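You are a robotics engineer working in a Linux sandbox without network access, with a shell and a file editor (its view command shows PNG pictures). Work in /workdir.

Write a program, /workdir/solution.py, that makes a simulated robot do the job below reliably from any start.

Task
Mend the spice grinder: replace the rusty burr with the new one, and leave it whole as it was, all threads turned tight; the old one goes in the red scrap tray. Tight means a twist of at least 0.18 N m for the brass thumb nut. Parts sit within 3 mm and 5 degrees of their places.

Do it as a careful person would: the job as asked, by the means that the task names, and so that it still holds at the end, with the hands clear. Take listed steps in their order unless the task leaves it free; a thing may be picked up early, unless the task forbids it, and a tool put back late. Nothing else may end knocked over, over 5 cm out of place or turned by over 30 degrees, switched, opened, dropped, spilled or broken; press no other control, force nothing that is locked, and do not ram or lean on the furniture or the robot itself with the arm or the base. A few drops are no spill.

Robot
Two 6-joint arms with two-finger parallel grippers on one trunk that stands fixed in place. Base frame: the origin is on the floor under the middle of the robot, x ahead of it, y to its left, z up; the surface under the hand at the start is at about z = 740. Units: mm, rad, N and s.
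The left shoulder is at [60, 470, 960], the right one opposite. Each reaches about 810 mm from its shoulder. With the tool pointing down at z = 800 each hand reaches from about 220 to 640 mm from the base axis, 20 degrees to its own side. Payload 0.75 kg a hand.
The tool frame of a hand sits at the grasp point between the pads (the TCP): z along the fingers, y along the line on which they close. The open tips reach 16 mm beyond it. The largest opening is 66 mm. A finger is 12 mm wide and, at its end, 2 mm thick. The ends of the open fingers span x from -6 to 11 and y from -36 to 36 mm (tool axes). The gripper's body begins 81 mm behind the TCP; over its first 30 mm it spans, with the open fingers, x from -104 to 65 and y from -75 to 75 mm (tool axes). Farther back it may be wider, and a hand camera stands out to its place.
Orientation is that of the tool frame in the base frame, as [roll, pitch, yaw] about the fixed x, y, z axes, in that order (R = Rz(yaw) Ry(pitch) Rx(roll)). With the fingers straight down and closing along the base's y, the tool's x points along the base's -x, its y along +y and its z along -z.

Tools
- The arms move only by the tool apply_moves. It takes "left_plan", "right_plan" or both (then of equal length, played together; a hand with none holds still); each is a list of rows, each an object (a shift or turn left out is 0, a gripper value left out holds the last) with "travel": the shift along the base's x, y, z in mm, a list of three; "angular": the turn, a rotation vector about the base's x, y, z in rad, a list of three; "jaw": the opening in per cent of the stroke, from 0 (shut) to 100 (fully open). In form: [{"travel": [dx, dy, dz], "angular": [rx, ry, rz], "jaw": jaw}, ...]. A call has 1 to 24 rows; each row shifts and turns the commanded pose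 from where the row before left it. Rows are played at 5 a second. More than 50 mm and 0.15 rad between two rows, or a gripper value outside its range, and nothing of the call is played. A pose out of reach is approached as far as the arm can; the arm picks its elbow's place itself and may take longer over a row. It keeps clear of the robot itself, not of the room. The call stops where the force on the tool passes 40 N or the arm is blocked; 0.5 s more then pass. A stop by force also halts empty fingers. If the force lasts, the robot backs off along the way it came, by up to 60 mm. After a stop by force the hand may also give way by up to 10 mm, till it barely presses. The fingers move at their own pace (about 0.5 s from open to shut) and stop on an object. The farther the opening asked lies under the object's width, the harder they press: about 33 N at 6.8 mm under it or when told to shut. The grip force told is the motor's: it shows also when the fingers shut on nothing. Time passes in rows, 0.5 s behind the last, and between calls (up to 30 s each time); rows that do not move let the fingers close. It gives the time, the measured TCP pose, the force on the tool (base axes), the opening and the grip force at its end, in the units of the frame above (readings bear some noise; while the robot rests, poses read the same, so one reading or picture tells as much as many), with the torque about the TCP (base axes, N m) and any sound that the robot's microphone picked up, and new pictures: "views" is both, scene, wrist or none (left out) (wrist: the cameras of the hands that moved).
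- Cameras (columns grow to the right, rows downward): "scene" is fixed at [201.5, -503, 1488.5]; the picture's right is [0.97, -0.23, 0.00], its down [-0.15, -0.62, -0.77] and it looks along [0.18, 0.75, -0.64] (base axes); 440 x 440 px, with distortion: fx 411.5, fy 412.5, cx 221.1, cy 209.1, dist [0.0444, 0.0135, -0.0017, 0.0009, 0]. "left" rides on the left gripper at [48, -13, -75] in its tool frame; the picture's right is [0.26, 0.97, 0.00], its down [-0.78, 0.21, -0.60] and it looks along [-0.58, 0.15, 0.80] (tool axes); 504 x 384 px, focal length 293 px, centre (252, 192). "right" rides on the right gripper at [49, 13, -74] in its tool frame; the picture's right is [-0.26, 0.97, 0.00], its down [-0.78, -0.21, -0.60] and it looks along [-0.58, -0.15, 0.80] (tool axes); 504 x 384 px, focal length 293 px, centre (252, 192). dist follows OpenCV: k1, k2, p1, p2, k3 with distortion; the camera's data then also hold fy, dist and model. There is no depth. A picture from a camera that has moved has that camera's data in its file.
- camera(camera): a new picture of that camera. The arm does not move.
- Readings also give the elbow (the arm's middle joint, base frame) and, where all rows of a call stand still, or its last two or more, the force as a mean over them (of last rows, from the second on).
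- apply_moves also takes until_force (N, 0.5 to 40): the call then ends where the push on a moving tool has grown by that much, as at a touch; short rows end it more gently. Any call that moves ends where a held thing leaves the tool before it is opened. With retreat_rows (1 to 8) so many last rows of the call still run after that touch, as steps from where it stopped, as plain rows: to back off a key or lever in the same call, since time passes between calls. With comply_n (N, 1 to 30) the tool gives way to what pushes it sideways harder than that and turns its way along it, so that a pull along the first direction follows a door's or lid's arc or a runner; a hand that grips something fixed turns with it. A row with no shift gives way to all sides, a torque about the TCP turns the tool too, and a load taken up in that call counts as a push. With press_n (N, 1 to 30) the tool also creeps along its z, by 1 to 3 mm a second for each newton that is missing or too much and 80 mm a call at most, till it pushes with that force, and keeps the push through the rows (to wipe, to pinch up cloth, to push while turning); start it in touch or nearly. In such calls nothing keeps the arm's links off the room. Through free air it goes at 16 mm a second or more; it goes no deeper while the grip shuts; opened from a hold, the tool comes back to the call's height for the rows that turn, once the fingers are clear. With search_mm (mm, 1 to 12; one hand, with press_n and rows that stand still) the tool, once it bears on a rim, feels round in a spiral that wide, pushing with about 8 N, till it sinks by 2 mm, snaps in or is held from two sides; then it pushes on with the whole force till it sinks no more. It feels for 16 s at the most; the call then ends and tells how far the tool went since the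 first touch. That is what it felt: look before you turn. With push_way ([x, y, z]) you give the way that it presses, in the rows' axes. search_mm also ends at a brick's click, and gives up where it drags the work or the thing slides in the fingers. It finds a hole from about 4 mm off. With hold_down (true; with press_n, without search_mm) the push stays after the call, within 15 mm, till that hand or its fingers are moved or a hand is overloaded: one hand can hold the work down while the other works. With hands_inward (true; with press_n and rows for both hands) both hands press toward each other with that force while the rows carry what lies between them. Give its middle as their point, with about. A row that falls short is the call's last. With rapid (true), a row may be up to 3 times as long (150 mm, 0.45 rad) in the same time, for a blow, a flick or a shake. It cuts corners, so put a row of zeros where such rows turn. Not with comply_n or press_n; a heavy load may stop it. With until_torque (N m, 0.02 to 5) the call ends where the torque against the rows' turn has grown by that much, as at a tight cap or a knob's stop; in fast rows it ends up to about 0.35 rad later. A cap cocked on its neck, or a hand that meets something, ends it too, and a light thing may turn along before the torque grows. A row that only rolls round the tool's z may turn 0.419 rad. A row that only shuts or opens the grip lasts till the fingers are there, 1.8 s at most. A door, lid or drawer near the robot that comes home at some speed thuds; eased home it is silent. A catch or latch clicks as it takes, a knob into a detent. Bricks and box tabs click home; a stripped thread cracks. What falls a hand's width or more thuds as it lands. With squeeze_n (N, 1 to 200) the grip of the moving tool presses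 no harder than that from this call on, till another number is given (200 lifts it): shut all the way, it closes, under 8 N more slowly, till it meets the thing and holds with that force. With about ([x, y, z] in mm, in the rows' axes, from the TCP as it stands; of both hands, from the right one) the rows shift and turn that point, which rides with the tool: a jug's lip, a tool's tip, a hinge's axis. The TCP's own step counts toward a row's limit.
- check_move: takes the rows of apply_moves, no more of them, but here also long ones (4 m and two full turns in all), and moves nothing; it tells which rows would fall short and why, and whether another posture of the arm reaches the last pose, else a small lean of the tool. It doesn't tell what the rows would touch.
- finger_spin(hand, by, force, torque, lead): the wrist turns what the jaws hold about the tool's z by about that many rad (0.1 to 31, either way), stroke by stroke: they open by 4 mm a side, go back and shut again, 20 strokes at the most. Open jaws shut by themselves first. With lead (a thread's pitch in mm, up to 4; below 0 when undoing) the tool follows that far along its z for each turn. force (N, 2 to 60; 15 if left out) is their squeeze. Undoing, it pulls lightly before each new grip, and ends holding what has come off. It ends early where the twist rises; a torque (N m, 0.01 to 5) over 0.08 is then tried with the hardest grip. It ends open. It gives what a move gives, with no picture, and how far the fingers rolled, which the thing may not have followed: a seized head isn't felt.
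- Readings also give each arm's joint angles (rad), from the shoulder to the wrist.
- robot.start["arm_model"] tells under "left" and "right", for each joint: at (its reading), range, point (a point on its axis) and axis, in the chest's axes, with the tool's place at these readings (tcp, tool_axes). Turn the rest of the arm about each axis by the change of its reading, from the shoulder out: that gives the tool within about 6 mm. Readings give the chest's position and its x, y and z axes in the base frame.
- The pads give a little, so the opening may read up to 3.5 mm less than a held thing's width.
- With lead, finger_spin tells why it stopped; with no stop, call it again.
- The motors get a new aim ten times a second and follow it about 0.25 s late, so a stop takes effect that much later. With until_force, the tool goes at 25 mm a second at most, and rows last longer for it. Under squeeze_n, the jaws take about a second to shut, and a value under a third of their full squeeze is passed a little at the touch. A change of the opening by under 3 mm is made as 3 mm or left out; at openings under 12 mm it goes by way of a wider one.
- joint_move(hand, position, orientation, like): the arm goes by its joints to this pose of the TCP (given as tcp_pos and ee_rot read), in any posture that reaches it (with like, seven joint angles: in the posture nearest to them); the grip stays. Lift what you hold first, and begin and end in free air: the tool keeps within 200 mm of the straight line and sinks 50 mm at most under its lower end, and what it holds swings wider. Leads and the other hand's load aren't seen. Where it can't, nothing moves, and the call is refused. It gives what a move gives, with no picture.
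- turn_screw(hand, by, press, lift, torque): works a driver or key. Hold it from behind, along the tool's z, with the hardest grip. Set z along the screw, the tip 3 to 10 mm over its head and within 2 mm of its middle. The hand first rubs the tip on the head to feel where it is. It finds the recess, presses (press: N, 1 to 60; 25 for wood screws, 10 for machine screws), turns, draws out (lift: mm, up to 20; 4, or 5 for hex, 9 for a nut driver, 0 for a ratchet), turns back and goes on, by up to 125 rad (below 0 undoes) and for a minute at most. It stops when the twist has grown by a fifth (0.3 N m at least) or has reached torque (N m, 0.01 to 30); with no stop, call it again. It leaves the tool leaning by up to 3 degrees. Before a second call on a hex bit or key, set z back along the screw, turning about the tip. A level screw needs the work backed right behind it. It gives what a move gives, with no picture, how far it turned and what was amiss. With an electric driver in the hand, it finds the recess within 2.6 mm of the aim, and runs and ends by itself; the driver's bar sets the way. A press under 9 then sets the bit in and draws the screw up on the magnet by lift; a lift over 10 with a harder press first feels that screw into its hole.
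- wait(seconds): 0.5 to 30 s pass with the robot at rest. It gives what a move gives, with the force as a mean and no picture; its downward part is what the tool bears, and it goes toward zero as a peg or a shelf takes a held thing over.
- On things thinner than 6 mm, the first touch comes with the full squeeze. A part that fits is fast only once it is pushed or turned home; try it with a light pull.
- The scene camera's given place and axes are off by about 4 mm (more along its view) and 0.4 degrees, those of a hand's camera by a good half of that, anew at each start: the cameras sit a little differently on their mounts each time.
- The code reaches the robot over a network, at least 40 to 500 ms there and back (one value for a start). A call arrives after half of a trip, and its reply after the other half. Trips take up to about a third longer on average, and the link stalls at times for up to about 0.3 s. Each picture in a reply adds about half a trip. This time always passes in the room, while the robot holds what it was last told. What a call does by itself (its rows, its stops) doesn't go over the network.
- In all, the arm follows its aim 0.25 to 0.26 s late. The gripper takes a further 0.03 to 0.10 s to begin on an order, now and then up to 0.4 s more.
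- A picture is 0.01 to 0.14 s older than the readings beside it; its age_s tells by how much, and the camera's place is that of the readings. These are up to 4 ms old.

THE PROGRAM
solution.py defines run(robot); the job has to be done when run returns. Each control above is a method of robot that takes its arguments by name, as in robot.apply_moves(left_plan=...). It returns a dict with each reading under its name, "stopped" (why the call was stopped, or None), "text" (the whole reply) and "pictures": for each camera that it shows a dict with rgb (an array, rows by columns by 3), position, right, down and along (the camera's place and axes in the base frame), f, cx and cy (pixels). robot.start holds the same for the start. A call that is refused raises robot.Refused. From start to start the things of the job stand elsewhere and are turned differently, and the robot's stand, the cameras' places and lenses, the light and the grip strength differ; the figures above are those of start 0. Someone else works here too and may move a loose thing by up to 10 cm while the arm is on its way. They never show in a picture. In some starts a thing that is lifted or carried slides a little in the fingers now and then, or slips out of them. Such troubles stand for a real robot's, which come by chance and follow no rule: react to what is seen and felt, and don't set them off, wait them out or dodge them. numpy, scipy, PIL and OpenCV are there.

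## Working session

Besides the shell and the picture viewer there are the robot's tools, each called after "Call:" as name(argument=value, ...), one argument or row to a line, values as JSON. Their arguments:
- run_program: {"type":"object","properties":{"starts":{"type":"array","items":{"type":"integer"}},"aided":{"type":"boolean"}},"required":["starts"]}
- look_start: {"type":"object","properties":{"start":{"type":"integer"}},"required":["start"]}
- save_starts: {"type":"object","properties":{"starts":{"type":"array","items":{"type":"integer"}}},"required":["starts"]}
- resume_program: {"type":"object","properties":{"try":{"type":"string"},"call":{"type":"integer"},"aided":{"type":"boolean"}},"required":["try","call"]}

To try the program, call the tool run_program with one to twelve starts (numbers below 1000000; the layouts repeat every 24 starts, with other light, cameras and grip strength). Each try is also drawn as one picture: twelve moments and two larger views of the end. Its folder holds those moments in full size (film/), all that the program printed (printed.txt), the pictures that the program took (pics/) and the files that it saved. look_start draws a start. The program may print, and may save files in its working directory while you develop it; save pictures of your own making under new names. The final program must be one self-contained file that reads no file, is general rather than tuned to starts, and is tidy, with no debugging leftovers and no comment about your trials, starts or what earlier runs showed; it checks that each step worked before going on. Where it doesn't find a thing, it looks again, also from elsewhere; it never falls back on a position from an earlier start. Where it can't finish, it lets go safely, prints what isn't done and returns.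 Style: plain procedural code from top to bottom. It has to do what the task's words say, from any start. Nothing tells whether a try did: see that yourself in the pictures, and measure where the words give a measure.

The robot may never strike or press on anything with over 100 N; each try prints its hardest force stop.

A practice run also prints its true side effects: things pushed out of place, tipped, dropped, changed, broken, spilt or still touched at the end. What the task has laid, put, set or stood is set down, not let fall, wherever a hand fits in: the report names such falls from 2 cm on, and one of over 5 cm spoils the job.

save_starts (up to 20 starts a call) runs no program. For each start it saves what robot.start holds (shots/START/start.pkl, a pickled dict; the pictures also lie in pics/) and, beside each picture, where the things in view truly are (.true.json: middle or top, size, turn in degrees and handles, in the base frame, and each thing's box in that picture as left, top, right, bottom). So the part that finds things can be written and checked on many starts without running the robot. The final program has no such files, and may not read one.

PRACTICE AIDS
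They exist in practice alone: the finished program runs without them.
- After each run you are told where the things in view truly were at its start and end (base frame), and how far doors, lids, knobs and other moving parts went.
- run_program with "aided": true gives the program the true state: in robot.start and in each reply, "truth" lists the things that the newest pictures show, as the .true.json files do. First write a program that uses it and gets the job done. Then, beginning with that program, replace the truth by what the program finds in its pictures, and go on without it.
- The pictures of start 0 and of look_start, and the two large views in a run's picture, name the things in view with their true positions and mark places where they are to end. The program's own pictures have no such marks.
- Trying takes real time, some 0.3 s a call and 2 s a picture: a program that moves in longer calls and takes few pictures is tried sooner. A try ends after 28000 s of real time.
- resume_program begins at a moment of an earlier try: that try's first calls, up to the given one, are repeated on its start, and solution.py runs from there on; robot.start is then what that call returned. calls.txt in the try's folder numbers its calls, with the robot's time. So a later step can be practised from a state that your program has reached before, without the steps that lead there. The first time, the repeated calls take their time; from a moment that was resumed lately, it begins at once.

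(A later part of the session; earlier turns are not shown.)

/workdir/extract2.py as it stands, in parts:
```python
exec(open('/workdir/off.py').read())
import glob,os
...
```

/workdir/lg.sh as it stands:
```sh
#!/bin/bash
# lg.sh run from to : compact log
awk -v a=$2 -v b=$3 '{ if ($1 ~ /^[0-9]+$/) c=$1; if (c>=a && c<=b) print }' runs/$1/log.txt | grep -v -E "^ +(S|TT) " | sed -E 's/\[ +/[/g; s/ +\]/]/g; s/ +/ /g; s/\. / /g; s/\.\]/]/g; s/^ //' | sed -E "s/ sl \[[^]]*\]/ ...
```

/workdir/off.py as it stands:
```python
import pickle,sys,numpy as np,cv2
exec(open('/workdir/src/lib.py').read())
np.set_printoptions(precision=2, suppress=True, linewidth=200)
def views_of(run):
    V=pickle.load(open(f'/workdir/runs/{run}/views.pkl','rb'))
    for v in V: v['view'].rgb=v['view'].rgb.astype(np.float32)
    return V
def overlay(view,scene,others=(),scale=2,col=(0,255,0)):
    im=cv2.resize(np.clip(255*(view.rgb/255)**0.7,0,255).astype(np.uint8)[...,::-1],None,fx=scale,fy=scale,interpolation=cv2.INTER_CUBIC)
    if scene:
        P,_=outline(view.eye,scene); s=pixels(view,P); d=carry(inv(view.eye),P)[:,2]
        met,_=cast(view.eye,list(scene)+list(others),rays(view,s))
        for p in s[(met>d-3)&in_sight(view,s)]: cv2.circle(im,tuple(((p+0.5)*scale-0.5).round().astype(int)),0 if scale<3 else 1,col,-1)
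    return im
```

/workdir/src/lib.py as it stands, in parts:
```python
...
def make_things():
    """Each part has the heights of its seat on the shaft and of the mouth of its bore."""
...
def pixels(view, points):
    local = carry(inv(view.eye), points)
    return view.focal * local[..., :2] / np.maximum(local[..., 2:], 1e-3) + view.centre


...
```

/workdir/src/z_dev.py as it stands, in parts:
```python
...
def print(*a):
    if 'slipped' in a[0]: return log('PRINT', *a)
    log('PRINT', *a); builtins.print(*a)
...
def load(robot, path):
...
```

View /tmp/ov.png

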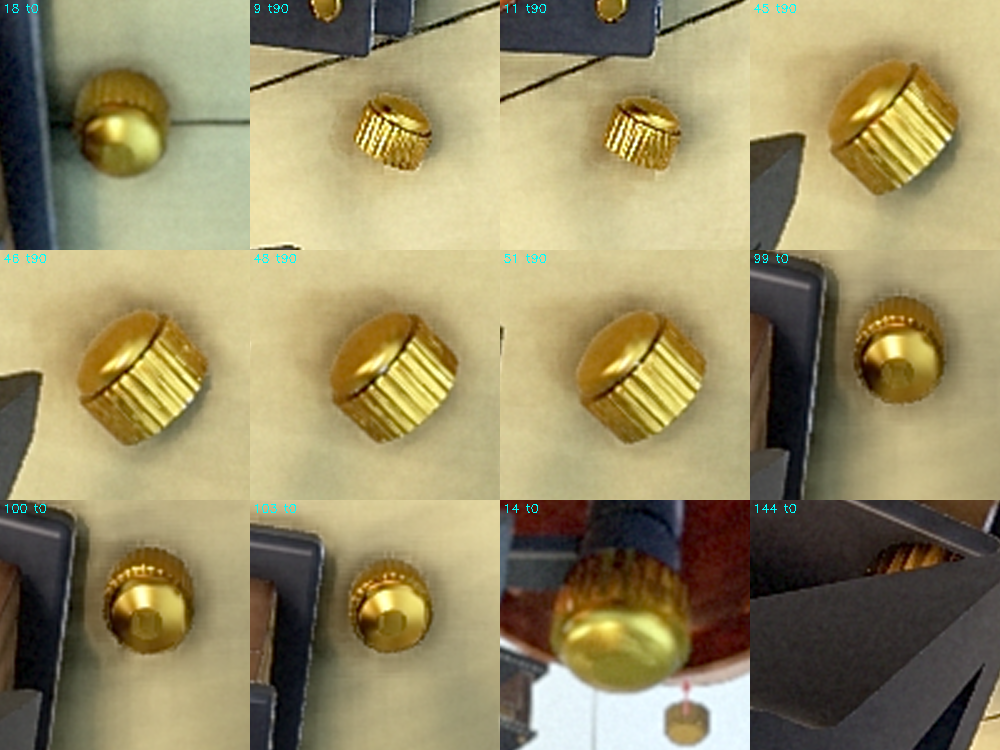

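```bash
cd /workdir; for d in runs/01[3-9]_* runs/02[0-3]_*; do [ -f $d/log.txt ] || continue; grep -n -B2 "PRINT.*slipped" $d/log.txt | grep -v "practice" | awk -v d=${d#runs/} '{print d, $0}' | grep -E "PRINT|STOP" | paste - - 2>/dev/null | cut -c1-200 | grep -v "PRINT.*PRINT" | grep STOP | head -8; done 2>/dev/null | head -60
```

```text
021_start3 688-   STOP 522 stopped in row 8 (left hand): the held thing left the tool; the commanded pose is now the measured one	021_start3 690:PRINT the thumb nut slipped out of the fingers; trying 
021_start3 754-   STOP 553 stopped in row 12 (left hand): the held thing left the tool; the commanded pose is now the measured one	021_start3 756:PRINT the thumb nut slipped out of the fingers; trying
023_start14 159-   STOP 141 stopped in row 4 (left hand): the held thing left the tool; the commanded pose is now the measured one	023_start14 160:PRINT the thumb nut slipped out of the fingers; tryin
023_start14 225-   STOP 167 stopped in row 6 (left hand): the held thing left the tool; the commanded pose is now the measured one	023_start14 226:PRINT the thumb nut slipped out of the fingers; tryin
023_start14 294-   STOP 195 stopped in row 4 (left hand): the held thing left the tool; the commanded pose is now the measured one	023_start14 295:PRINT the thumb nut slipped out of the fingers; tryin
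023_start14 358-   STOP 219 stopped in row 4 (left hand): the held thing left the tool; the commanded pose is now the measured one	023_start14 359:PRINT the thumb nut slipped out of the fingers; tryin
023_start17 170:PRINT the thumb nut slipped out of the fingers; trying again	023_start17 234-   STOP 175 stopped in row 6 (left hand): the held thing left the tool; the commanded pose is now the measu
```

```bash
cd /workdir; ./lg.sh 023_start14 135 172 230; grep -v thumb /tmp/e1.txt | grep -E "burr|rusty|new b"
```

```text
135 245.8 l nudge/settle [474.4 244.1 951.3] q5 -2.61 w 45.5 F [1.1 -0.6 -0.4] M [4 2 1] 
136 247.1 l nudge/settle [473.9 244.9 950] q5 -2.61 w 45.5 F [1 -0.2 -0.7] M [4 0 1] 
137 248.2 l set_jaw/close_on [474.6 245.2 949.8] q5 -2.61 w 26.0 F [1.4 -1.6 2.2] M [-1 4 0] 
138 251.4 l roll/unscrew [474.3 244.9 950] q5 2.58 w 25.5 F [0.7 -0.6 3.3] M [-5 -8 -4] rel [0.1 -0.5 190.5] [0.2 0.1 -62.9]
139 252.8 l unscrew/take [473.8 245.2 954] q5 2.59 w 25.5 F [1.3 -1.1 -4] M [-5 -7 -2] rel [-0.2 -1.2 194.4] [-0.2 0.2 -62.3]
140 253.8 l draw_off/take [473.7 245.6 957.9] q5 2.59 w 25.5 F [-0.6 0.1 -2.2] M [2 -2 1] rel [-0.7 -1.4 198.4] [-0.4 0.4 -62.2]
STOP 141 stopped in row 4 (left hand): the held thing left the tool; the commanded pose is now the measured one
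PRINT the thumb nut slipped out of the fingers; trying again
142 256.7 l set_jaw/back_off [476.1 246.2 977.1] q5 2.59 w 40.0 F [0.9 -0.2 0.4] M [4 3 0] 
143 257.7 l back_off/deliver [473.9 247.4 994.1] q5 2.59 w 40.0 F [0.7 0.4 -0.4] M [0 -2 0] 
== lost thumb nut: call 143 t 257.7 real 378 cpu 43
LOST at [1.5 1.6 217.4]
145 264.6 l travel/look_at [433.7 265.2 991.3] q5 0.02 w 40.0 F [0 0.3 0.6] M [0 3 -1] 
146 265.3 l steady_look/look_at [433.4 265.3 990.5] q5 0.02 w 40.0 F [0.1 0.9 2] M [4 1 0] 
fit 147 ['grinder'] share 0.59 moved [0.7 0.3 -0] [-0 0 -0.1]
fit 147 ['thumb nut'] share 0.22 moved [0.2 0.3 1] [-0.2 0 0.1]
fit 147 ['thumb nut'] share 0.55 moved [-0.3 -0.4 -3.4] [-0.1 -0.2 -3.4]
fit 147 ['thumb nut'] share 0.57 moved [-0.4 -0.1 0.9] [-0.1 -0.3 5]
== found thumb nut: call 147 t 265.3 real 383 cpu 43
148 267.3 l set_jaw/reach_for [432.7 265.6 988.8] q5 0.02 w 52.0 F [0 0.5 0.2] M [-1 2 2] 
149 269.5 l travel/reach_for [470.6 248.4 1005.4] q5 -0.10 w 52.0 F [-3 1.3 -0.9] M [1 -4 1] 
150 270.3 l reset_aim/reach_for [470.6 247.8 1001.7] q5 -0.10 w 52.0 F [0.8 -1 -0.1] M [-1 2 5] 
151 271.1 l steady_look/reach_for [470.5 247.9 1001.4] q5 -0.10 w 52.0 F [0.1 -0.2 1.9] M [-4 1 0] 
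fit 152 ['grinder'] share 0.66 moved [-0.7 0 0.3] [-0.2 -0.1 -0]
153 272.8 l reach_for/take [473.3 248.3 971.2] q5 -0.10 w 52.0 F [0.7 0.2 0.9] M [1 -2 -1] 
154 274.0 l nudge/settle [471.3 246.9 969.1] q5 -0.09 w 52.0 F [-1 0.5 -1.2] M [4 1 -7] 
155 275.0 l settle/reach_for [472.6 244.8 971.3] q5 -0.09 w 52.0 F [-0.4 0.2 -1.9] M [2 1 4] 
156 276.8 l reach_for/take [473.8 244.3 955.5] q5 -0.10 w 52.0 F [0.4 -0.3 0.7] M [3 -3 3] 
157 277.6 l steady_look/reach_for [473.6 244.3 955.2] q5 -0.10 w 52.0 F [-0.4 0.1 0.1] M [-4 0 5] 
fit 158 ['grinder'] share 0.59 moved [-0.1 0.3 0.4] [-0.2 -0.2 0.2]
159 279.3 l nudge/settle [472.7 244.6 952.5] q5 -0.10 w 52.0 F [-0.4 0 -0.3] M [5 5 -2] 
160 280.5 l nudge/settle [473.2 245.1 950.2] q5 -0.09 w 52.0 F [-0.1 0.4 0.7] M [-6 1 -1] 
161 282.5 l roll/regrip_nut [474.3 246.7 948.1] q5 -2.58 w 52.0 F [0.1 -0.8 -0.2] M [0 0 2] 
162 283.3 l steady_look/regrip_nut [474.8 246.5 947.9] q5 -2.59 w 52.0 F [0.3 0 0.4] M [1 2 2] 
fit 163 ['grinder'] share 0.48 moved [0 0.3 0.3] [-0.3 -0.1 -0.3]
164 285.0 l nudge/settle [472.4 247 947.6] q5 -2.59 w 52.0 F [-2.7 1.3 -0.7] M [2 -1 4] 
165 286.2 l nudge/settle [474.5 245.6 950.8] q5 -2.59 w 52.0 F [-2.8 2 -0.5] M [0 -2 3] 
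166 287.4 l set_jaw/close_on [474.8 245.1 950.7] q5 -2.59 w 27.0 F [-2.1 1.9 -0.1] M [3 5 -1] 
STOP 167 stopped in row 6 (left hand): the held thing left the tool; the commanded pose is now the measured one
PRINT the thumb nut slipped out of the fingers; trying again
168 290.7 l set_jaw/back_off [490.9 276.5 954.8] q5 -0.40 w 39.3 F [2.3 3.5 -0.3] M [0 -2 2] 
169 292.1 l back_off/deliver [481.7 262.9 993.8] q5 -0.41 w 40.0 F [0.6 -0.2 -0.3] M [-2 -2 -2] 
== lost thumb nut: call 169 t 292.1 real 409 cpu 45
LOST at [7.9 16.8 194]
170 294.1 l travel/look_at [433.2 263.8 987.9] q5 0.00 w 40.0 F [2.1 -0.9 1.8] M [1 3 2] 
171 294.9 l steady_look/look_at [432.8 264 987.4] q5 0.00 w 40.0 F [1.6 -1.2 0.9] M [2 4 -3] 
fit 172 ['grinder'] share 0.58 moved [-0.7 1 -0] [-0.1 -0 0.4]
fit 172 ['thumb nut'] share 0.32 moved [-0.3 -0.5 1.8] [0.2 -0.2 -1]
fit 172 ['thumb nut'] share 0.43 moved [-0.2 -0.1 -2.6] [0.3 0.1 1]
fit 172 ['thumb nut'] share 0.53 moved [-0.1 -0.3 1.3] [0.2 0.1 -0.4]
== found thumb nut: call 172 t 294.9 real 412 cpu 46
0 12 65 new b t0 z0 0: c0.43 s1.00 n33 e1 | 106: c0.20 s0.00 n0 e60 | 180: c0.42 s0.00 n0 e125
8 13 66 new b t0 z0 0: c0.66 s0.95 n57 e2 | 106: c0.67 s0.70 n20 e31 | 180: c0.65 s1.00 n25 e2
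13 14 59 new b t0 z0 0: c0.47 s0.99 n70 e1 | 106: c0.36 s0.26 n18 e25 | 180: c0.40 s1.00 n25 e0
22 14 428 rusty t0 z100 0: c0.57 s0.15 n98 e292 | 106: c0.74 s0.90 n104 e291 | 180: c0.67 s0.17 n110 e300
23 14 433 rusty t0 z100 0: c0.50 s0.19 n153 e294 | 106: c0.82 s0.76 n130 e290 | 180: c0.52 s0.17 n155 e306
24 14 438 rusty t0 z100 0: c0.41 s0.19 n162 e289 | 106: c0.61 s0.49 n131 e291 | 180: c0.37 s0.16 n175 e297
25 15 65 new b t0 z0 0: c0.56 s1.00 n36 e3 | 106: c0.58 s0.00 n0 e57 | 180: c0.88 s0.00 n0 e173
36 15 445 rusty t106 z-9 0: c0.67 s0.24 n102 e14 | 106: c0.88 s1.00 n103 e2 | 180: c0.70 s0.24 n103 e13
37 15 451 rusty t106 z-9 0: c0.52 s0.28 n123 e6 | 106: c0.74 s0.89 n124 e2 | 180: c0.58 s0.40 n122 e5
38 15 456 rusty t106 z-9 0: c0.45 s0.26 n144 e5 | 106: c0.72 s0.84 n161 e2 | 180: c0.44 s0.29 n174 e7
39 15 476 rusty t0 z0 0: c0.89 s0.96 n96 e2 | 106: c0.69 s0.21 n103 e8 | 180: c0.79 s0.44 n106 e7
40 15 481 rusty t0 z0 0: c0.89 s0.95 n120 e2 | 106: c0.75 s0.29 n131 e7 | 180: c0.76 s0.38 n121 e7
41 15 488 rusty t0 z0 0: c0.87 s0.97 n163 e2 | 106: c0.63 s0.39 n155 e8 | 180: c0.63 s0.24 n132 e10
42 15 508 new b t0 z0 0: c0.62 s1.00 n81 e4 | 106: c0.31 s0.00 n0 e56 | 180: c0.45 s1.00 n34 e4
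43 15 513 new b t0 z0 0: c0.66 s0.99 n104 e4 | 106: c0.12 s0.00 n0 e39 | 180: c0.54 s1.00 n43 e4
44 16 65 new b t0 z0 0: c0.47 s0.87 n28 e1 | 106: c0.62 s1.00 n12 e30 | 180: c0.46 s1.00 n11 e1
73 16 599 rusty t106 z-9 0: c0.66 s0.21 n95 e11 | 106: c0.90 s0.99 n108 e2 | 180: c0.73 s0.30 n100 e8
74 16 606 rusty t106 z-9 0: c0.42 s0.29 n100 e44 | 106: c0.69 s0.84 n135 e2 | 180: c0.51 s0.26 n139 e8
75 16 612 rusty t106 z-9 0: c0.12 s0.14 n90 e68 | 106: c0.57 s0.76 n161 e2 | 180: c0.27 s0.15 n119 e43
76 16 635 rusty t0 z0 0: c0.87 s0.98 n95 e2 | 106: c0.70 s0.26 n98 e5 | 180: c0.80 s0.51 n98 e10
77 16 640 rusty t0 z0 0: c0.83 s0.95 n112 e2 | 106: c0.62 s0.28 n118 e8 | 180: c0.71 s0.26 n127 e8
78 16 647 rusty t0 z0 0: c0.81 s0.97 n145 e2 | 106: c0.63 s0.32 n156 e6 | 180: c0.61 s0.18 n141 e10
79 17 60 new b t0 z0 0: c0.63 s0.97 n63 e5 | 106: c0.55 s0.74 n19 e21 | 180: c0.61 s1.00 n25 e5
87 17 348 rusty t0 z0 0: c0.83 s0.97 n100 e2 | 106: c0.76 s0.34 n108 e1 | 180: c0.79 s0.43 n112 e15
88 17 353 rusty t0 z0 0: c0.83 s0.98 n119 e2 | 106: c0.71 s0.28 n129 e1 | 180: c0.72 s0.21 n123 e14
89 17 359 rusty t0 z0 0: c0.80 s0.98 n153 e1 | 106: c0.61 s0.41 n159 e2 | 180: c0.62 s0.30 n147 e13
90 17 391 new b t0 z0 0: c0.05 s0.00 n0 e169 | 106: c0.45 s0.50 n22 e48 | 180: c0.10 s0.00 n0 e70
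91 17 396 new b t0 z0 0: c0.00 s0.00 n0 e647 | 106: c0.28 s0.00 n0 e48 | 180: c0.17 s0.00 n0 e48
92 17 450 new b t0 z0 0: c0.13 s0.00 n0 e138 | 106: c0.42 s0.50 n20 e42 | 180: c0.21 s0.00 n0 e130
93 17 460 new b t0 z0 0: c-0.47 s0.00 n0 e672 | 106: c0.17 s0.00 n0 e46 | 180: c0.07 s0.00 n0 e51
94 17 477 new b t0 z0 0: c0.16 s0.00 n0 e136 | 106: c0.01 s0.00 n0 e94 | 180: c0.03 s0.00 n0 e96
95 17 483 new b t0 z0 0: c0.23 s0.00 n0 e156 | 106: c0.47 s0.39 n23 e45 | 180: c0.04 s0.00 n0 e75
96 17 599 new b t0 z0 0: c0.05 s0.00 n0 e145 | 106: c0.48 s0.48 n23 e45 | 180: c-0.02 s0.00 n0 e73
97 17 694 new b t0 z0 0: c0.06 s0.00 n0 e137 | 106: c0.42 s0.40 n21 e49 | 180: c0.08 s0.00 n0 e135
98 18 66 new b t0 z0 0: c0.58 s0.97 n41 e2 | 106: c0.61 s0.80 n15 e30 | 180: c0.56 s1.00 n14 e2
106 18 421 rusty t180 z0 0: c0.55 s0.29 n90 e13 | 106: c0.60 s0.23 n105 e11 | 180: c0.81 s0.95 n99 e4
107 18 427 rusty t180 z0 0: c0.52 s0.38 n112 e5 | 106: c0.61 s0.41 n130 e3 | 180: c0.60 s0.84 n129 e1
108 18 436 rusty t180 z0 0: c0.42 s0.31 n158 e11 | 106: c0.61 s0.45 n175 e8 | 180: c0.65 s0.91 n175 e3
109 18 478 rusty t106 z-16 0: c0.67 s0.24 n102 e2 | 106: c0.81 s0.90 n106 e4 | 180: c0.71 s0.29 n109 e5
110 18 483 rusty t106 z-16 0: c0.62 s0.30 n129 e0 | 106: c0.70 s0.83 n122 e5 | 180: c0.62 s0.20 n138 e11
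111 18 490 rusty t106 z-16 0: c0.62 s0.32 n149 e1 | 106: c0.73 s0.79 n135 e6 | 180: c0.60 s0.12 n137 e8
112 18 496 rusty t106 z-16 0: c0.61 s0.22 n129 e3 | 106: c0.67 s0.38 n119 e5 | 180: c0.62 s0.20 n137 e11
113 18 500 rusty t106 z-16 0: c0.58 s0.30 n151 e1 | 106: c0.74 s0.85 n152 e5 | 180: c0.62 s0.18 n137 e10
114 18 527 rusty t0 z0 0: c0.86 s0.97 n100 e7 | 106: c0.67 s0.31 n85 e10 | 180: c0.76 s0.32 n102 e4
115 18 532 rusty t0 z0 0: c0.85 s0.96 n115 e7 | 106: c0.63 s0.28 n111 e9 | 180: c0.69 s0.23 n124 e5
116 18 538 rusty t0 z0 0: c0.79 s0.96 n158 e7 | 106: c0.57 s0.27 n125 e11 | 180: c0.61 s0.29 n135 e1
117 18 559 new b t0 z0 0: c0.34 s0.96 n56 e4 | 106: c0.14 s0.00 n0 e44 | 180: c-0.16 s0.00 n0 e57
118 18 564 new b t0 z0 0: c0.40 s0.00 n0 e116 | 106: c0.94 s0.00 n0 e124 | 180: c0.01 s0.00 n0 e107
119 19 59 new b t0 z0 0: c0.56 s0.90 n40 e2 | 106: c0.63 s0.60 n15 e33 | 180: c0.56 s1.00 n17 e2
138 19 489 rusty t0 z100 0: c0.51 s0.22 n94 e181 | 106: c0.71 s0.91 n95 e186 | 180: c0.65 s0.20 n111 e182
139 19 494 rusty t0 z100 0: c0.57 s0.34 n122 e182 | 106: c0.71 s0.71 n137 e187 | 180: c0.57 s0.26 n135 e192
140 19 500 rusty t106 z-16 0: c0.44 s0.15 n125 e5 | 106: c0.71 s0.72 n165 e2 | 180: c0.35 s0.35 n161 e25
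141 19 506 rusty t106 z-16 0: c0.58 s0.25 n113 e3 | 106: c0.72 s0.73 n124 e2 | 180: c0.58 s0.27 n131 e11
142 19 957 rusty t106 z-16 0: c0.56 s0.32 n112 e4 | 106: c0.72 s0.78 n118 e1 | 180: c0.55 s0.41 n126 e6
143 20 66 new b t0 z0 0: c0.56 s0.95 n60 e1 | 106: c0.57 s0.45 n20 e30 | 180: c0.54 s1.00 n28 e2
157 20 434 rusty t106 z-9 0: c0.42 s0.19 n106 e8 | 106: c0.66 s0.88 n105 e2 | 180: c0.52 s0.21 n108 e15
158 21 65 new b t0 z0 0: c0.52 s0.97 n28 e2 | 106: c0.35 s0.00 n0 e100 | 180: c0.40 s1.00 n12 e2
179 21 523 rusty t106 z-16 0: c0.65 s0.23 n94 e5 | 106: c0.88 s0.93 n101 e0 | 180: c0.69 s0.27 n102 e13
180 21 530 rusty t106 z-16 0: c0.60 s0.23 n123 e1 | 106: c0.76 s0.66 n128 e4 | 180: c0.61 s0.28 n135 e9
181 21 535 rusty t106 z-16 0: c0.45 s0.34 n122 e1 | 106: c0.69 s0.58 n154 e3 | 180: c0.45 s0.35 n155 e17
182 21 557 rusty t106 z-16 0: c0.72 s0.20 n94 e9 | 106: c0.86 s0.94 n95 e0 | 180: c0.73 s0.25 n98 e7
183 21 563 rusty t106 z-16 0: c0.57 s0.25 n102 e5 | 106: c0.82 s0.78 n116 e4 | 180: c0.64 s0.26 n111 e5
184 21 568 rusty t106 z-16 0: c0.18 s0.00 n41 e282 | 106: c0.70 s0.63 n162 e4 | 180: c0.39 s0.23 n163 e18
185 21 580 rusty t106 z-16 0: c0.56 s0.26 n103 e7 | 106: c0.82 s0.78 n123 e4 | 180: c0.63 s0.25 n116 e5
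186 21 621 rusty t106 z-16 0: c0.31 s0.00 n0 e204 | 106: c0.71 s0.65 n158 e4 | 180: c0.43 s0.20 n172 e17
187 21 698 rusty t106 z-16 0: c0.32 s0.00 n0 e171 | 106: c0.71 s0.69 n160 e4 | 180: c0.39 s0.19 n183 e20
188 21 956 new b t0 z0 0: c0.22 s0.00 n0 e184 | 106: c0.37 s0.43 n22 e47 | 180: c0.13 s0.00 n0 e175
189 21 971 new b t0 z0 0: c0.59 s0.99 n70 e1 | 106: c0.51 s0.33 n20 e26 | 180: c0.51 s1.00 n24 e1
190 21 978 new b t0 z0 0: c0.00 s0.00 n0 e710 | 106: c0.01 s0.00 n0 e76 | 180: c0.24 s0.48 n41 e71
191 21 1267 new b t0 z0 0: c0.65 s0.00 n0 e220 | 106: c0.32 s0.00 n0 e179 | 180: c0.44 s0.00 n0 e192
192 21 1502 new b t0 z0 0: c0.27 s0.18 n61 e377 | 106: c0.13 s0.00 n0 e558 | 180: c0.26 s0.00 n38 e372
193 21 1531 new b t0 z0 0: c0.45 s0.89 n47 e1 | 106: c0.43 s0.73 n12 e23 | 180: c0.84 s0.00 n0 e68
194 21 1537 new b t0 z0 0: c0.41 s1.00 n75 e1 | 106: c0.94 s0.00 n0 e98 | 180: c0.33 s0.00 n0 e27
195 21 1542 new b t0 z0 0: c0.35 s0.00 n0 e31 | 106: c0.22 s0.00 n0 e30 | 180: c0.27 s0.21 n63 e36
203 22 66 new b t0 z0 0: c0.61 s1.00 n64 e1 | 106: c0.54 s0.67 n20 e25 | 180: c0.55 s1.00 n27 e1
209 22 346 rusty t106 z-16 0: c0.67 s0.16 n99 e10 | 106: c0.85 s0.97 n100 e0 | 180: c0.71 s0.27 n100 e6
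210 23 59 new b t0 z0 0: c0.50 s0.98 n52 e1 | 106: c0.55 s0.44 n34 e44 | 180: c0.48 s1.00 n22 e1
223 23 406 rusty t0 z100 0: c0.42 s0.32 n66 e296 | 106: c0.43 s0.38 n25 e205 | 180: c0.80 s0.94 n15 e197
224 23 411 rusty t0 z100 0: c0.23 s0.16 n45 e365 | 106: c0.29 s0.22 n56 e293 | 180: c0.41 s0.17 n135 e187
225 23 424 rusty t0 z100 0: c0.58 s0.31 n97 e235 | 106: c0.72 s0.58 n103 e238 | 180: c0.56 s0.25 n102 e217
```

```bash
cd /workdir; ls runs/023_start14; sed -n '164,170p' runs/023_start14/calls.txt | cut -c1-900; ./lg.sh 023_start14 186 226 200; grep -n "TT brass" runs/023_start14/log.txt | head -12
```

```text
calls.txt
film
film.png
log.txt
pics
printed.txt
solution.py
state_143.pkl
state_147.pkl
state_169.pkl
state_172.pkl
state_197.pkl
state_201.pkl
state_221.pkl
state_224.pkl
state_245.pkl
state_258.pkl
state_278.pkl
state_291.pkl
state_310.pkl
state_396.pkl
state_414.pkl
state_428.pkl
state_439.pkl
state_63.pkl
views.pkl
164 285.0 s apply_moves
165 286.2 s apply_moves
166 287.4 s apply_moves
167 289.5 s apply_moves
168 290.7 s apply_moves
169 292.1 s apply_moves
170 294.1 s apply_moves
186 311.8 l roll/regrip_nut [472.9 245.4 950.5] q5 -2.58 w 52.0 F [3 -1.4 -0.5] M [1 1 0] 
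187 312.6 l steady_look/regrip_nut [472.9 245.4 950.8] q5 -2.59 w 52.0 F [2 -1.5 0.4] M [1 3 2] 
fit 188 ['grinder'] share 0.53 moved [-0.4 0.1 0] [-0.4 0.2 0.2]
189 314.5 l nudge/settle [472 246.3 953.1] q5 -2.60 w 52.0 F [-2 1.3 -0.2] M [2 -3 4] 
190 315.7 l nudge/settle [474.3 245 954] q5 -2.60 w 52.0 F [-1.9 1.8 -0.4] M [-1 -1 2] 
191 316.9 l nudge/settle [474.4 245 952.4] q5 -2.59 w 52.0 F [-2.2 1.4 -0.5] M [-2 4 -1] 
192 318.1 l set_jaw/close_on [475.6 245.6 952.7] q5 -2.59 w 26.0 F [-2.7 1.4 0.4] M [-1 4 0] 
193 321.3 l roll/unscrew [475.3 243.3 952.6] q5 2.60 w 25.5 F [-1.8 0.4 -0.1] M [0 2 -1] rel [1.8 1 191.7] [-0.2 0.3 -62.8]
194 322.7 l unscrew/take [475 244.6 956.9] q5 2.61 w 25.5 F [0.2 0.2 -1.6] M [-4 2 -2] rel [0.4 0.4 196.1] [-0.7 0.7 -62.1]
STOP 195 stopped in row 4 (left hand): the held thing left the tool; the commanded pose is now the measured one
PRINT the thumb nut slipped out of the fingers; trying again
196 325.6 l set_jaw/back_off [474.3 245.6 977.8] q5 2.61 w 40.0 F [1.3 0 -0.7] M [5 -2 0] 
197 326.6 l back_off/deliver [472.1 247.1 994.6] q5 2.61 w 40.0 F [-0.2 -0.1 -1] M [2 -4 0] 
== lost thumb nut: call 197 t 326.6 real 445 cpu 47
LOST at [0.1 2 216.9]
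199 334.0 l travel/look_at [432.4 266.3 989.3] q5 0.02 w 40.0 F [-0.6 -0.1 0.7] M [-1 0 1] 
200 334.8 l steady_look/look_at [432.3 266.3 989.2] q5 0.02 w 40.0 F [0.5 -0.1 1.2] M [1 4 -1] 
fit 201 ['grinder'] share 0.57 moved [-0.2 1.3 0.1] [-0.3 0 0.2]
fit 201 ['thumb nut'] share 0.31 moved [0.9 1.4 2.1] [-0.2 0.1 6.7]
fit 201 ['thumb nut'] share 0.56 moved [0.4 0.5 -3.8] [-0.1 -0.3 1.9]
fit 201 ['thumb nut'] share 0.49 moved [0.5 0.8 0.8] [-0.3 -0 -2.2]
== found thumb nut: call 201 t 334.8 real 452 cpu 48
202 336.8 l set_jaw/reach_for [431.9 265.4 988.5] q5 0.02 w 52.0 F [0.8 -0.2 0.4] M [1 3 0] 
203 338.8 l travel/reach_for [471.3 248.2 1005.9] q5 -0.15 w 52.0 F [-3.1 0.6 -1.3] M [-1 -2 4] 
204 339.6 l reset_aim/reach_for [471.2 248 1002] q5 -0.15 w 52.0 F [-0.2 0 1.1] M [2 -3 1] 
205 340.4 l steady_look/reach_for [471.1 248.1 1001.8] q5 -0.15 w 52.0 F [-0.2 -0.5 -0.3] M [2 2 1] 
fit 206 ['grinder'] share 0.59 moved [-0.8 0.7 0.6] [-0.1 -0.1 0.5]
207 342.1 l reach_for/take [471.7 246.5 973.2] q5 -0.13 w 52.0 F [0.2 0.2 1.8] M [-3 7 -1] 
208 343.6 l reach_for/take [471.9 245.8 951.4] q5 -0.12 w 52.0 F [0.7 0.3 0.6] M [-4 1 -2] 
209 344.4 l steady_look/reach_for [471.9 246.2 951] q5 -0.12 w 52.0 F [0.3 0.2 0.5] M [-3 3 -7] 
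fit 210 ['grinder'] share 0.54 moved [-0.3 0.2 1] [-0.1 -0.2 -0.3]
211 346.9 l roll/regrip_nut [470.9 246.7 948.2] q5 -2.58 w 52.0 F [-0.3 -0.9 0.7] M [-2 -4 2] 
212 347.7 l steady_look/regrip_nut [471.2 246.3 947.8] q5 -2.59 w 52.0 F [1.5 -1.2 0] M [2 4 1] 
fit 213 ['grinder'] share 0.55 moved [0.6 -0.2 -0] [-0.2 0.3 -0.1]
214 349.4 l nudge/settle [470.3 245.4 949.5] q5 -2.60 w 52.0 F [-3.1 1.6 -0.6] M [0 -3 6] 
215 350.6 l nudge/settle [473.2 245.7 949.7] q5 -2.60 w 52.0 F [-2.2 1 -0.8] M [3 3 -1] 
216 351.9 l nudge/settle [473 245.8 950.3] q5 -2.60 w 52.0 F [-2.1 0.6 -1] M [-1 -6 -4] 
217 353.0 l nudge/settle [474.8 246.2 952.4] q5 -2.60 w 52.0 F [-2.3 1.9 0.1] M [-5 0 0] 
218 354.2 l set_jaw/close_on [475.2 245 952.4] q5 -2.60 w 26.5 F [-2 -0.2 1.2] M [4 3 -9] 
STOP 219 stopped in row 4 (left hand): the held thing left the tool; the commanded pose is now the measured one
PRINT the thumb nut slipped out of the fingers; trying again
220 357.2 l set_jaw/back_off [484.5 260.9 954.8] q5 -1.21 w 40.0 F [0.1 0 0.2] M [2 -4 2] 
221 358.6 l back_off/deliver [482 260.2 994.7] q5 -1.21 w 40.0 F [-0.2 0.4 -0.6] M [-7 0 0] 
== lost thumb nut: call 221 t 358.6 real 474 cpu 50
LOST at [11.6 12.9 194.4]
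222 362.3 l travel/look_at [432.9 265.8 988.9] q5 -0.00 w 40.0 F [0.7 -0.6 0.4] M [4 3 -3] 
223 363.1 l steady_look/look_at [432.7 265.7 988.7] q5 0.00 w 40.0 F [0.7 0.3 0.5] M [4 -4 -4] 
fit 224 ['grinder'] share 0.55 moved [0.4 1 0.1] [-0.3 0 0.1]
fit 224 ['thumb nut'] share 0.45 moved [-0.1 -1.5 0.3] [0.3 0.2 -5.3]
fit 224 ['thumb nut'] share 0.40 moved [0 -0.1 -0.8] [0.2 0 -0.3]
fit 224 ['thumb nut'] share 0.52 moved [0.2 -0.8 1] [0.2 0.1 0.2]
== found thumb nut: call 224 t 363.1 real 480 cpu 51
225 365.2 l set_jaw/reach_for [432.5 264.6 988.4] q5 0.01 w 52.0 F [0.6 -0.7 0.5] M [-1 2 -1] 
226 367.3 l travel/reach_for [471.2 248.9 1006.2] q5 0.23 w 52.0 F [-2.6 1.4 -0.6] M [1 1 -2] 
78:       TT brass thumb nut [473.0, 247.0, 934.0] -97.0 0 [924.0, 945.0]
177:       TT brass thumb nut [473.0, 247.0, 940.0] 120.0 0 [930.0, 951.0]
202:       TT brass thumb nut [473.0, 247.0, 940.0] 120.0 0 [930.0, 951.0]
243:       TT brass thumb nut [473.0, 247.0, 940.0] 105.0 0 [930.0, 951.0]
268:       TT brass thumb nut [473.0, 247.0, 940.0] 105.0 0 [930.0, 951.0]
312:       TT brass thumb nut [471.0, 247.0, 940.0] 32.0 0 [930.0, 951.0]
337:       TT brass thumb nut [471.0, 247.0, 940.0] 32.0 0 [930.0, 951.0]
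376:       TT brass thumb nut [471.0, 247.0, 940.0] 33.0 0 [930.0, 951.0]
401:       TT brass thumb nut [471.0, 247.0, 940.0] 33.0 0 [930.0, 951.0]
442:       TT brass thumb nut [473.0, 340.0, 750.0] -95.0 0 [740.0, 761.0]
472:       TT brass thumb nut [473.0, 340.0, 750.0] -95.0 0 [740.0, 761.0]
490:       TT brass thumb nut [473.0, 340.0, 750.0] -95.0 0 [740.0, 761.0]
```

```bash
cd /workdir; cat > solution.py <<'E'
import numpy as np
from scipy.spatial.transform import Rotation
np.set_printoptions(precision=1, suppress=True, linewidth=200)
def show(r):
    print(r['t'], r['left_tcp_pos'], r['left_ee_rot'], 'q', r['left_joint angles'], 'w', r['left_width'], r['left_grip_force'], 'F', r['left_wrist_force'], r.get('stopped'))
def run(robot):
    r = robot.start; show(r)
    z = Rotation.from_euler('xyz', r['left_ee_rot']).as_matrix()[:, 2]
    for k in range(6):
        r = robot.apply_moves(left_plan=[{'angular': (-0.4 * z).tolist()}] * 2, views='wrist'); show(r)
        print([ (t['centre'], t['yaw'], t['tilt']) for t in r.get('truth', []) if 'nut' in t['name'] and 'centre' in t])
E
grep -n "left the tool" -B3 -A3 runs/016_start3/log.txt | cut -c1-200 | head -50
```

```text
271- 253  400.5 l nudge/settle [447.2 245.  951.1] q5 -2.56 w 45.6 F [-0.2  0.6  0.4] M [ 2  2 -4] 
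272- 254  401.7 l nudge/settle [446.9 244.7 953.6] q5 -2.56 w 45.6 F [-2.6  0.9  0. ] M [ 1 -2 -2] 
273- 255  403.6 l set_jaw/close_on [448.2 245.1 953.7] q5 -2.56 w 25.4 F [-2.3  0.2  0. ] M [-3  3  4] 
274:   STOP 256 stopped in row 5 (left hand): the held thing left the tool; the commanded pose is now the measured one
275- 256  405.5 l roll/unscrew [455.2 260.9 955.6] q5 -0.74 w 0.0 F [-0.3 -0.2 -0.5] M [0 1 3] rel [-17.9  -4.4 193.2] [  -1.5    2.  -132. ]
276- 257  406.7 l unscrew/deliver [453.5 261.4 959.3] q5 -0.75 w 0.0 F [-0.3 -0.2 -1.7] M [-1 -5 -2] rel [-17.3  -6.4 196.9] [  -2.2    1.7 -132.2]
277- 258  407.8 l unscrew/deliver [455.  260.1 956.3] q5 -0.75 w 0.0 F [ 0.6 -0.3  2.6] M [1 2 1] rel [-17.1  -4.1 193.9] [  -1.4    1.7 -132.2]
--
554- 393  592.6 l steady_look/sense_grip [451.7 244.1 979.1] q5 -0.07 w 16.6 F [ 0.8  0.4 -1.6] M [-1 -3 -3] rel [  0.2  -1.5 209.5] [-0.   0.1  1.1]
555-       T rusty burr [-2.8  0.7 -4.5] yaw 0.6 tilt 3 vs 0.2
556-       fit 394 ['rusty burr'] share 0.76 moved [ 4.2 -0.8 -7.1] [-3.1 -0.  -0.9]
557:   STOP 395 stopped in row 13 (left hand): the held thing left the tool; the commanded pose is now the measured one
558-   TEXT 395 heard: thud
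559- 395  596.1 l travel/set_down [378.   -4.5 842.7] q5 0.63 w 0.0 F [ 0.9 -1.6 -0.1] M [2 2 4] 
560-Traceback (most recent call last):
```

Call:
resume_program(
  try="023_start14",
  call=166,
  aided=true,
)

```text
start 14: the program ran to its end; ended at 294 s after 6 calls; force stops 0; side effects: sg nut is still touched; picture: runs/024_start14/film.png
truly, at the start (base frame, mm): spice grinder base middle [473.0, 247.0, 838.0], turned -97.0 degrees; new burr middle [382.0, 25.0, 758.0], turned 74.0 degrees; copper hopper middle [473.0, 247.0, 876.0], turned -97.0 degrees; grinder crank middle [467.0, 203.0, 933.0], turned -97.0 degrees; brass thumb nut middle [473.0, 247.0, 934.0], turned -97.0 degrees; rusty burr middle [473.0, 247.0, 858.0], turned -97.0 degrees; scrap top [470.0, -220.0, 744.0], turned -90.0 degrees
truly, at the end (base frame, mm): spice grinder base middle [472.0, 247.0, 838.0], turned -97.0 degrees; new burr middle [382.0, 25.0, 758.0], turned 74.0 degrees; copper hopper middle [473.0, 247.0, 876.0], turned -97.0 degrees; grinder crank middle [467.0, 201.0, 930.0], turned -97.0 degrees; brass thumb nut middle [472.0, 247.0, 940.0], turned 20.0 degrees; rusty burr middle [472.0, 247.0, 858.0], turned -97.0 degrees; scrap top [470.0, -220.0, 744.0], turned -90.0 degrees; leaflet middle [715.0, 54.0, 873.0], turned -100.0 degrees
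287.4 [472.4, 247.9, 951.5] [3.129, 0.037, 0.073] q [0.482, 0.428, 0.0, 1.333, 0.03, 1.403, -2.594] w 27.0 33.1 F [-3.1, 3.0, -0.9] None
288.3 [475.0, 250.4, 951.5] [-3.119, 0.008, 0.854] q [0.485, 0.431, 0.0, 1.326, 0.002, 1.407, -1.803] w 26.3 32.2 F [0.7, 1.1, 0.2] None
[([473.0, 247.0, 940.0], 122.0, 0)]
290.0 [478.4, 264.4, 954.3] [-3.105, -0.042, 1.688] q [0.463, 0.44, 0.0, 1.306, -0.016, 1.45, -0.988] w 0.0 25.4 F [1.5, -0.9, 0.2] stopped in row 2 (left hand): the held thing left the tool; the commanded pose is now the measured one
[([472.0, 247.0, 940.0], 85.0, 0)]
291.0 [474.8, 264.2, 956.0] [-3.122, -0.086, 2.471] q [0.459, 0.452, 0.0, 1.283, 0.002, 1.496, -0.209] w 0.0 25.5 F [-2.1, 0.5, 0.4] None
[([472.0, 247.0, 940.0], 85.0, 0)]
292.0 [475.5, 264.6, 956.0] [3.117, -0.096, -3.01] q [0.445, 0.459, 0.0, 1.271, 0.031, 1.506, 0.571] w 0.0 25.4 F [-2.3, 0.6, -0.8] None
[([472.0, 247.0, 940.0], 85.0, 0)]
293.1 [481.2, 269.9, 956.0] [3.073, -0.07, -2.197] q [0.421, 0.457, 0.0, 1.272, 0.056, 1.491, 1.354] w 0.0 25.7 F [0.4, 2.2, 2.7] None
[([472.0, 247.0, 940.0], 47.0, 0)]
294.1 [481.5, 268.9, 954.0] [3.063, -0.026, -1.398] q [0.417, 0.44, 0.0, 1.309, 0.066, 1.443, 2.149] w 0.0 25.7 F [2.4, 1.0, 1.6] None
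[([472.0, 247.0, 940.0], 20.0, 0)]
```

```bash
cd /workdir; cat > /tmp/e3.py <<'E'
exec(open('/workdir/off.py').read())
D=pickle.load(open('/workdir/dev/lies_023.pkl','rb')); R=pickle.load(open('/tmp/e1.pkl','rb'))
ims=[]; half=int(sys.argv[1]); sc=float(sys.argv[2]); cols=int(sys.argv[3]); job=make_things()
for a in sys.argv[4:]:
    i,k=map(int,a.split(':'))
    v=D[i]; view=v['view']; view.rgb=view.rgb.astype(np.float32); view.eye=v['eye']
    item=[t for t in job.things if t.name==v['name']][0]; item.pose=R[i]['res'][k]['pose']
    im=overlay(view,[(item.solids,item.pose)] if k>=0 else [],scale=sc)
    tr=[t for n,t in v['truth'].items() if v['name'] in n and 'centre' in t][0]
    c=(pixels(view,np.array(tr['centre']))*sc).astype(int); h=int(half*sc)
    c=np.clip(c,0,np.array(im.shape[1::-1])-1)
    im=np.pad(im,((2*h,2*h),(2*h,2*h),(0,0)))[c[1]+h:c[1]+3*h,c[0]+h:c[0]+3*h].copy()
    cv2.putText(im,f"{a} t{tr['tilt']}",(3,12),0,0.4,(255,255,0)); ims.append(im)
while len(ims)%cols: ims.append(ims[0]*0)
cv2.imwrite('/tmp/ov.png',np.vstack([np.hstack(ims[i:i+cols]) for i in range(0,len(ims),cols)]))
E
python3 /tmp/e3.py 85 2.4 3 52:1 129:1 150:2 214:1 177:0 207:0 82:-1 33:-1 151:-1
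```

```text
(no output)
```

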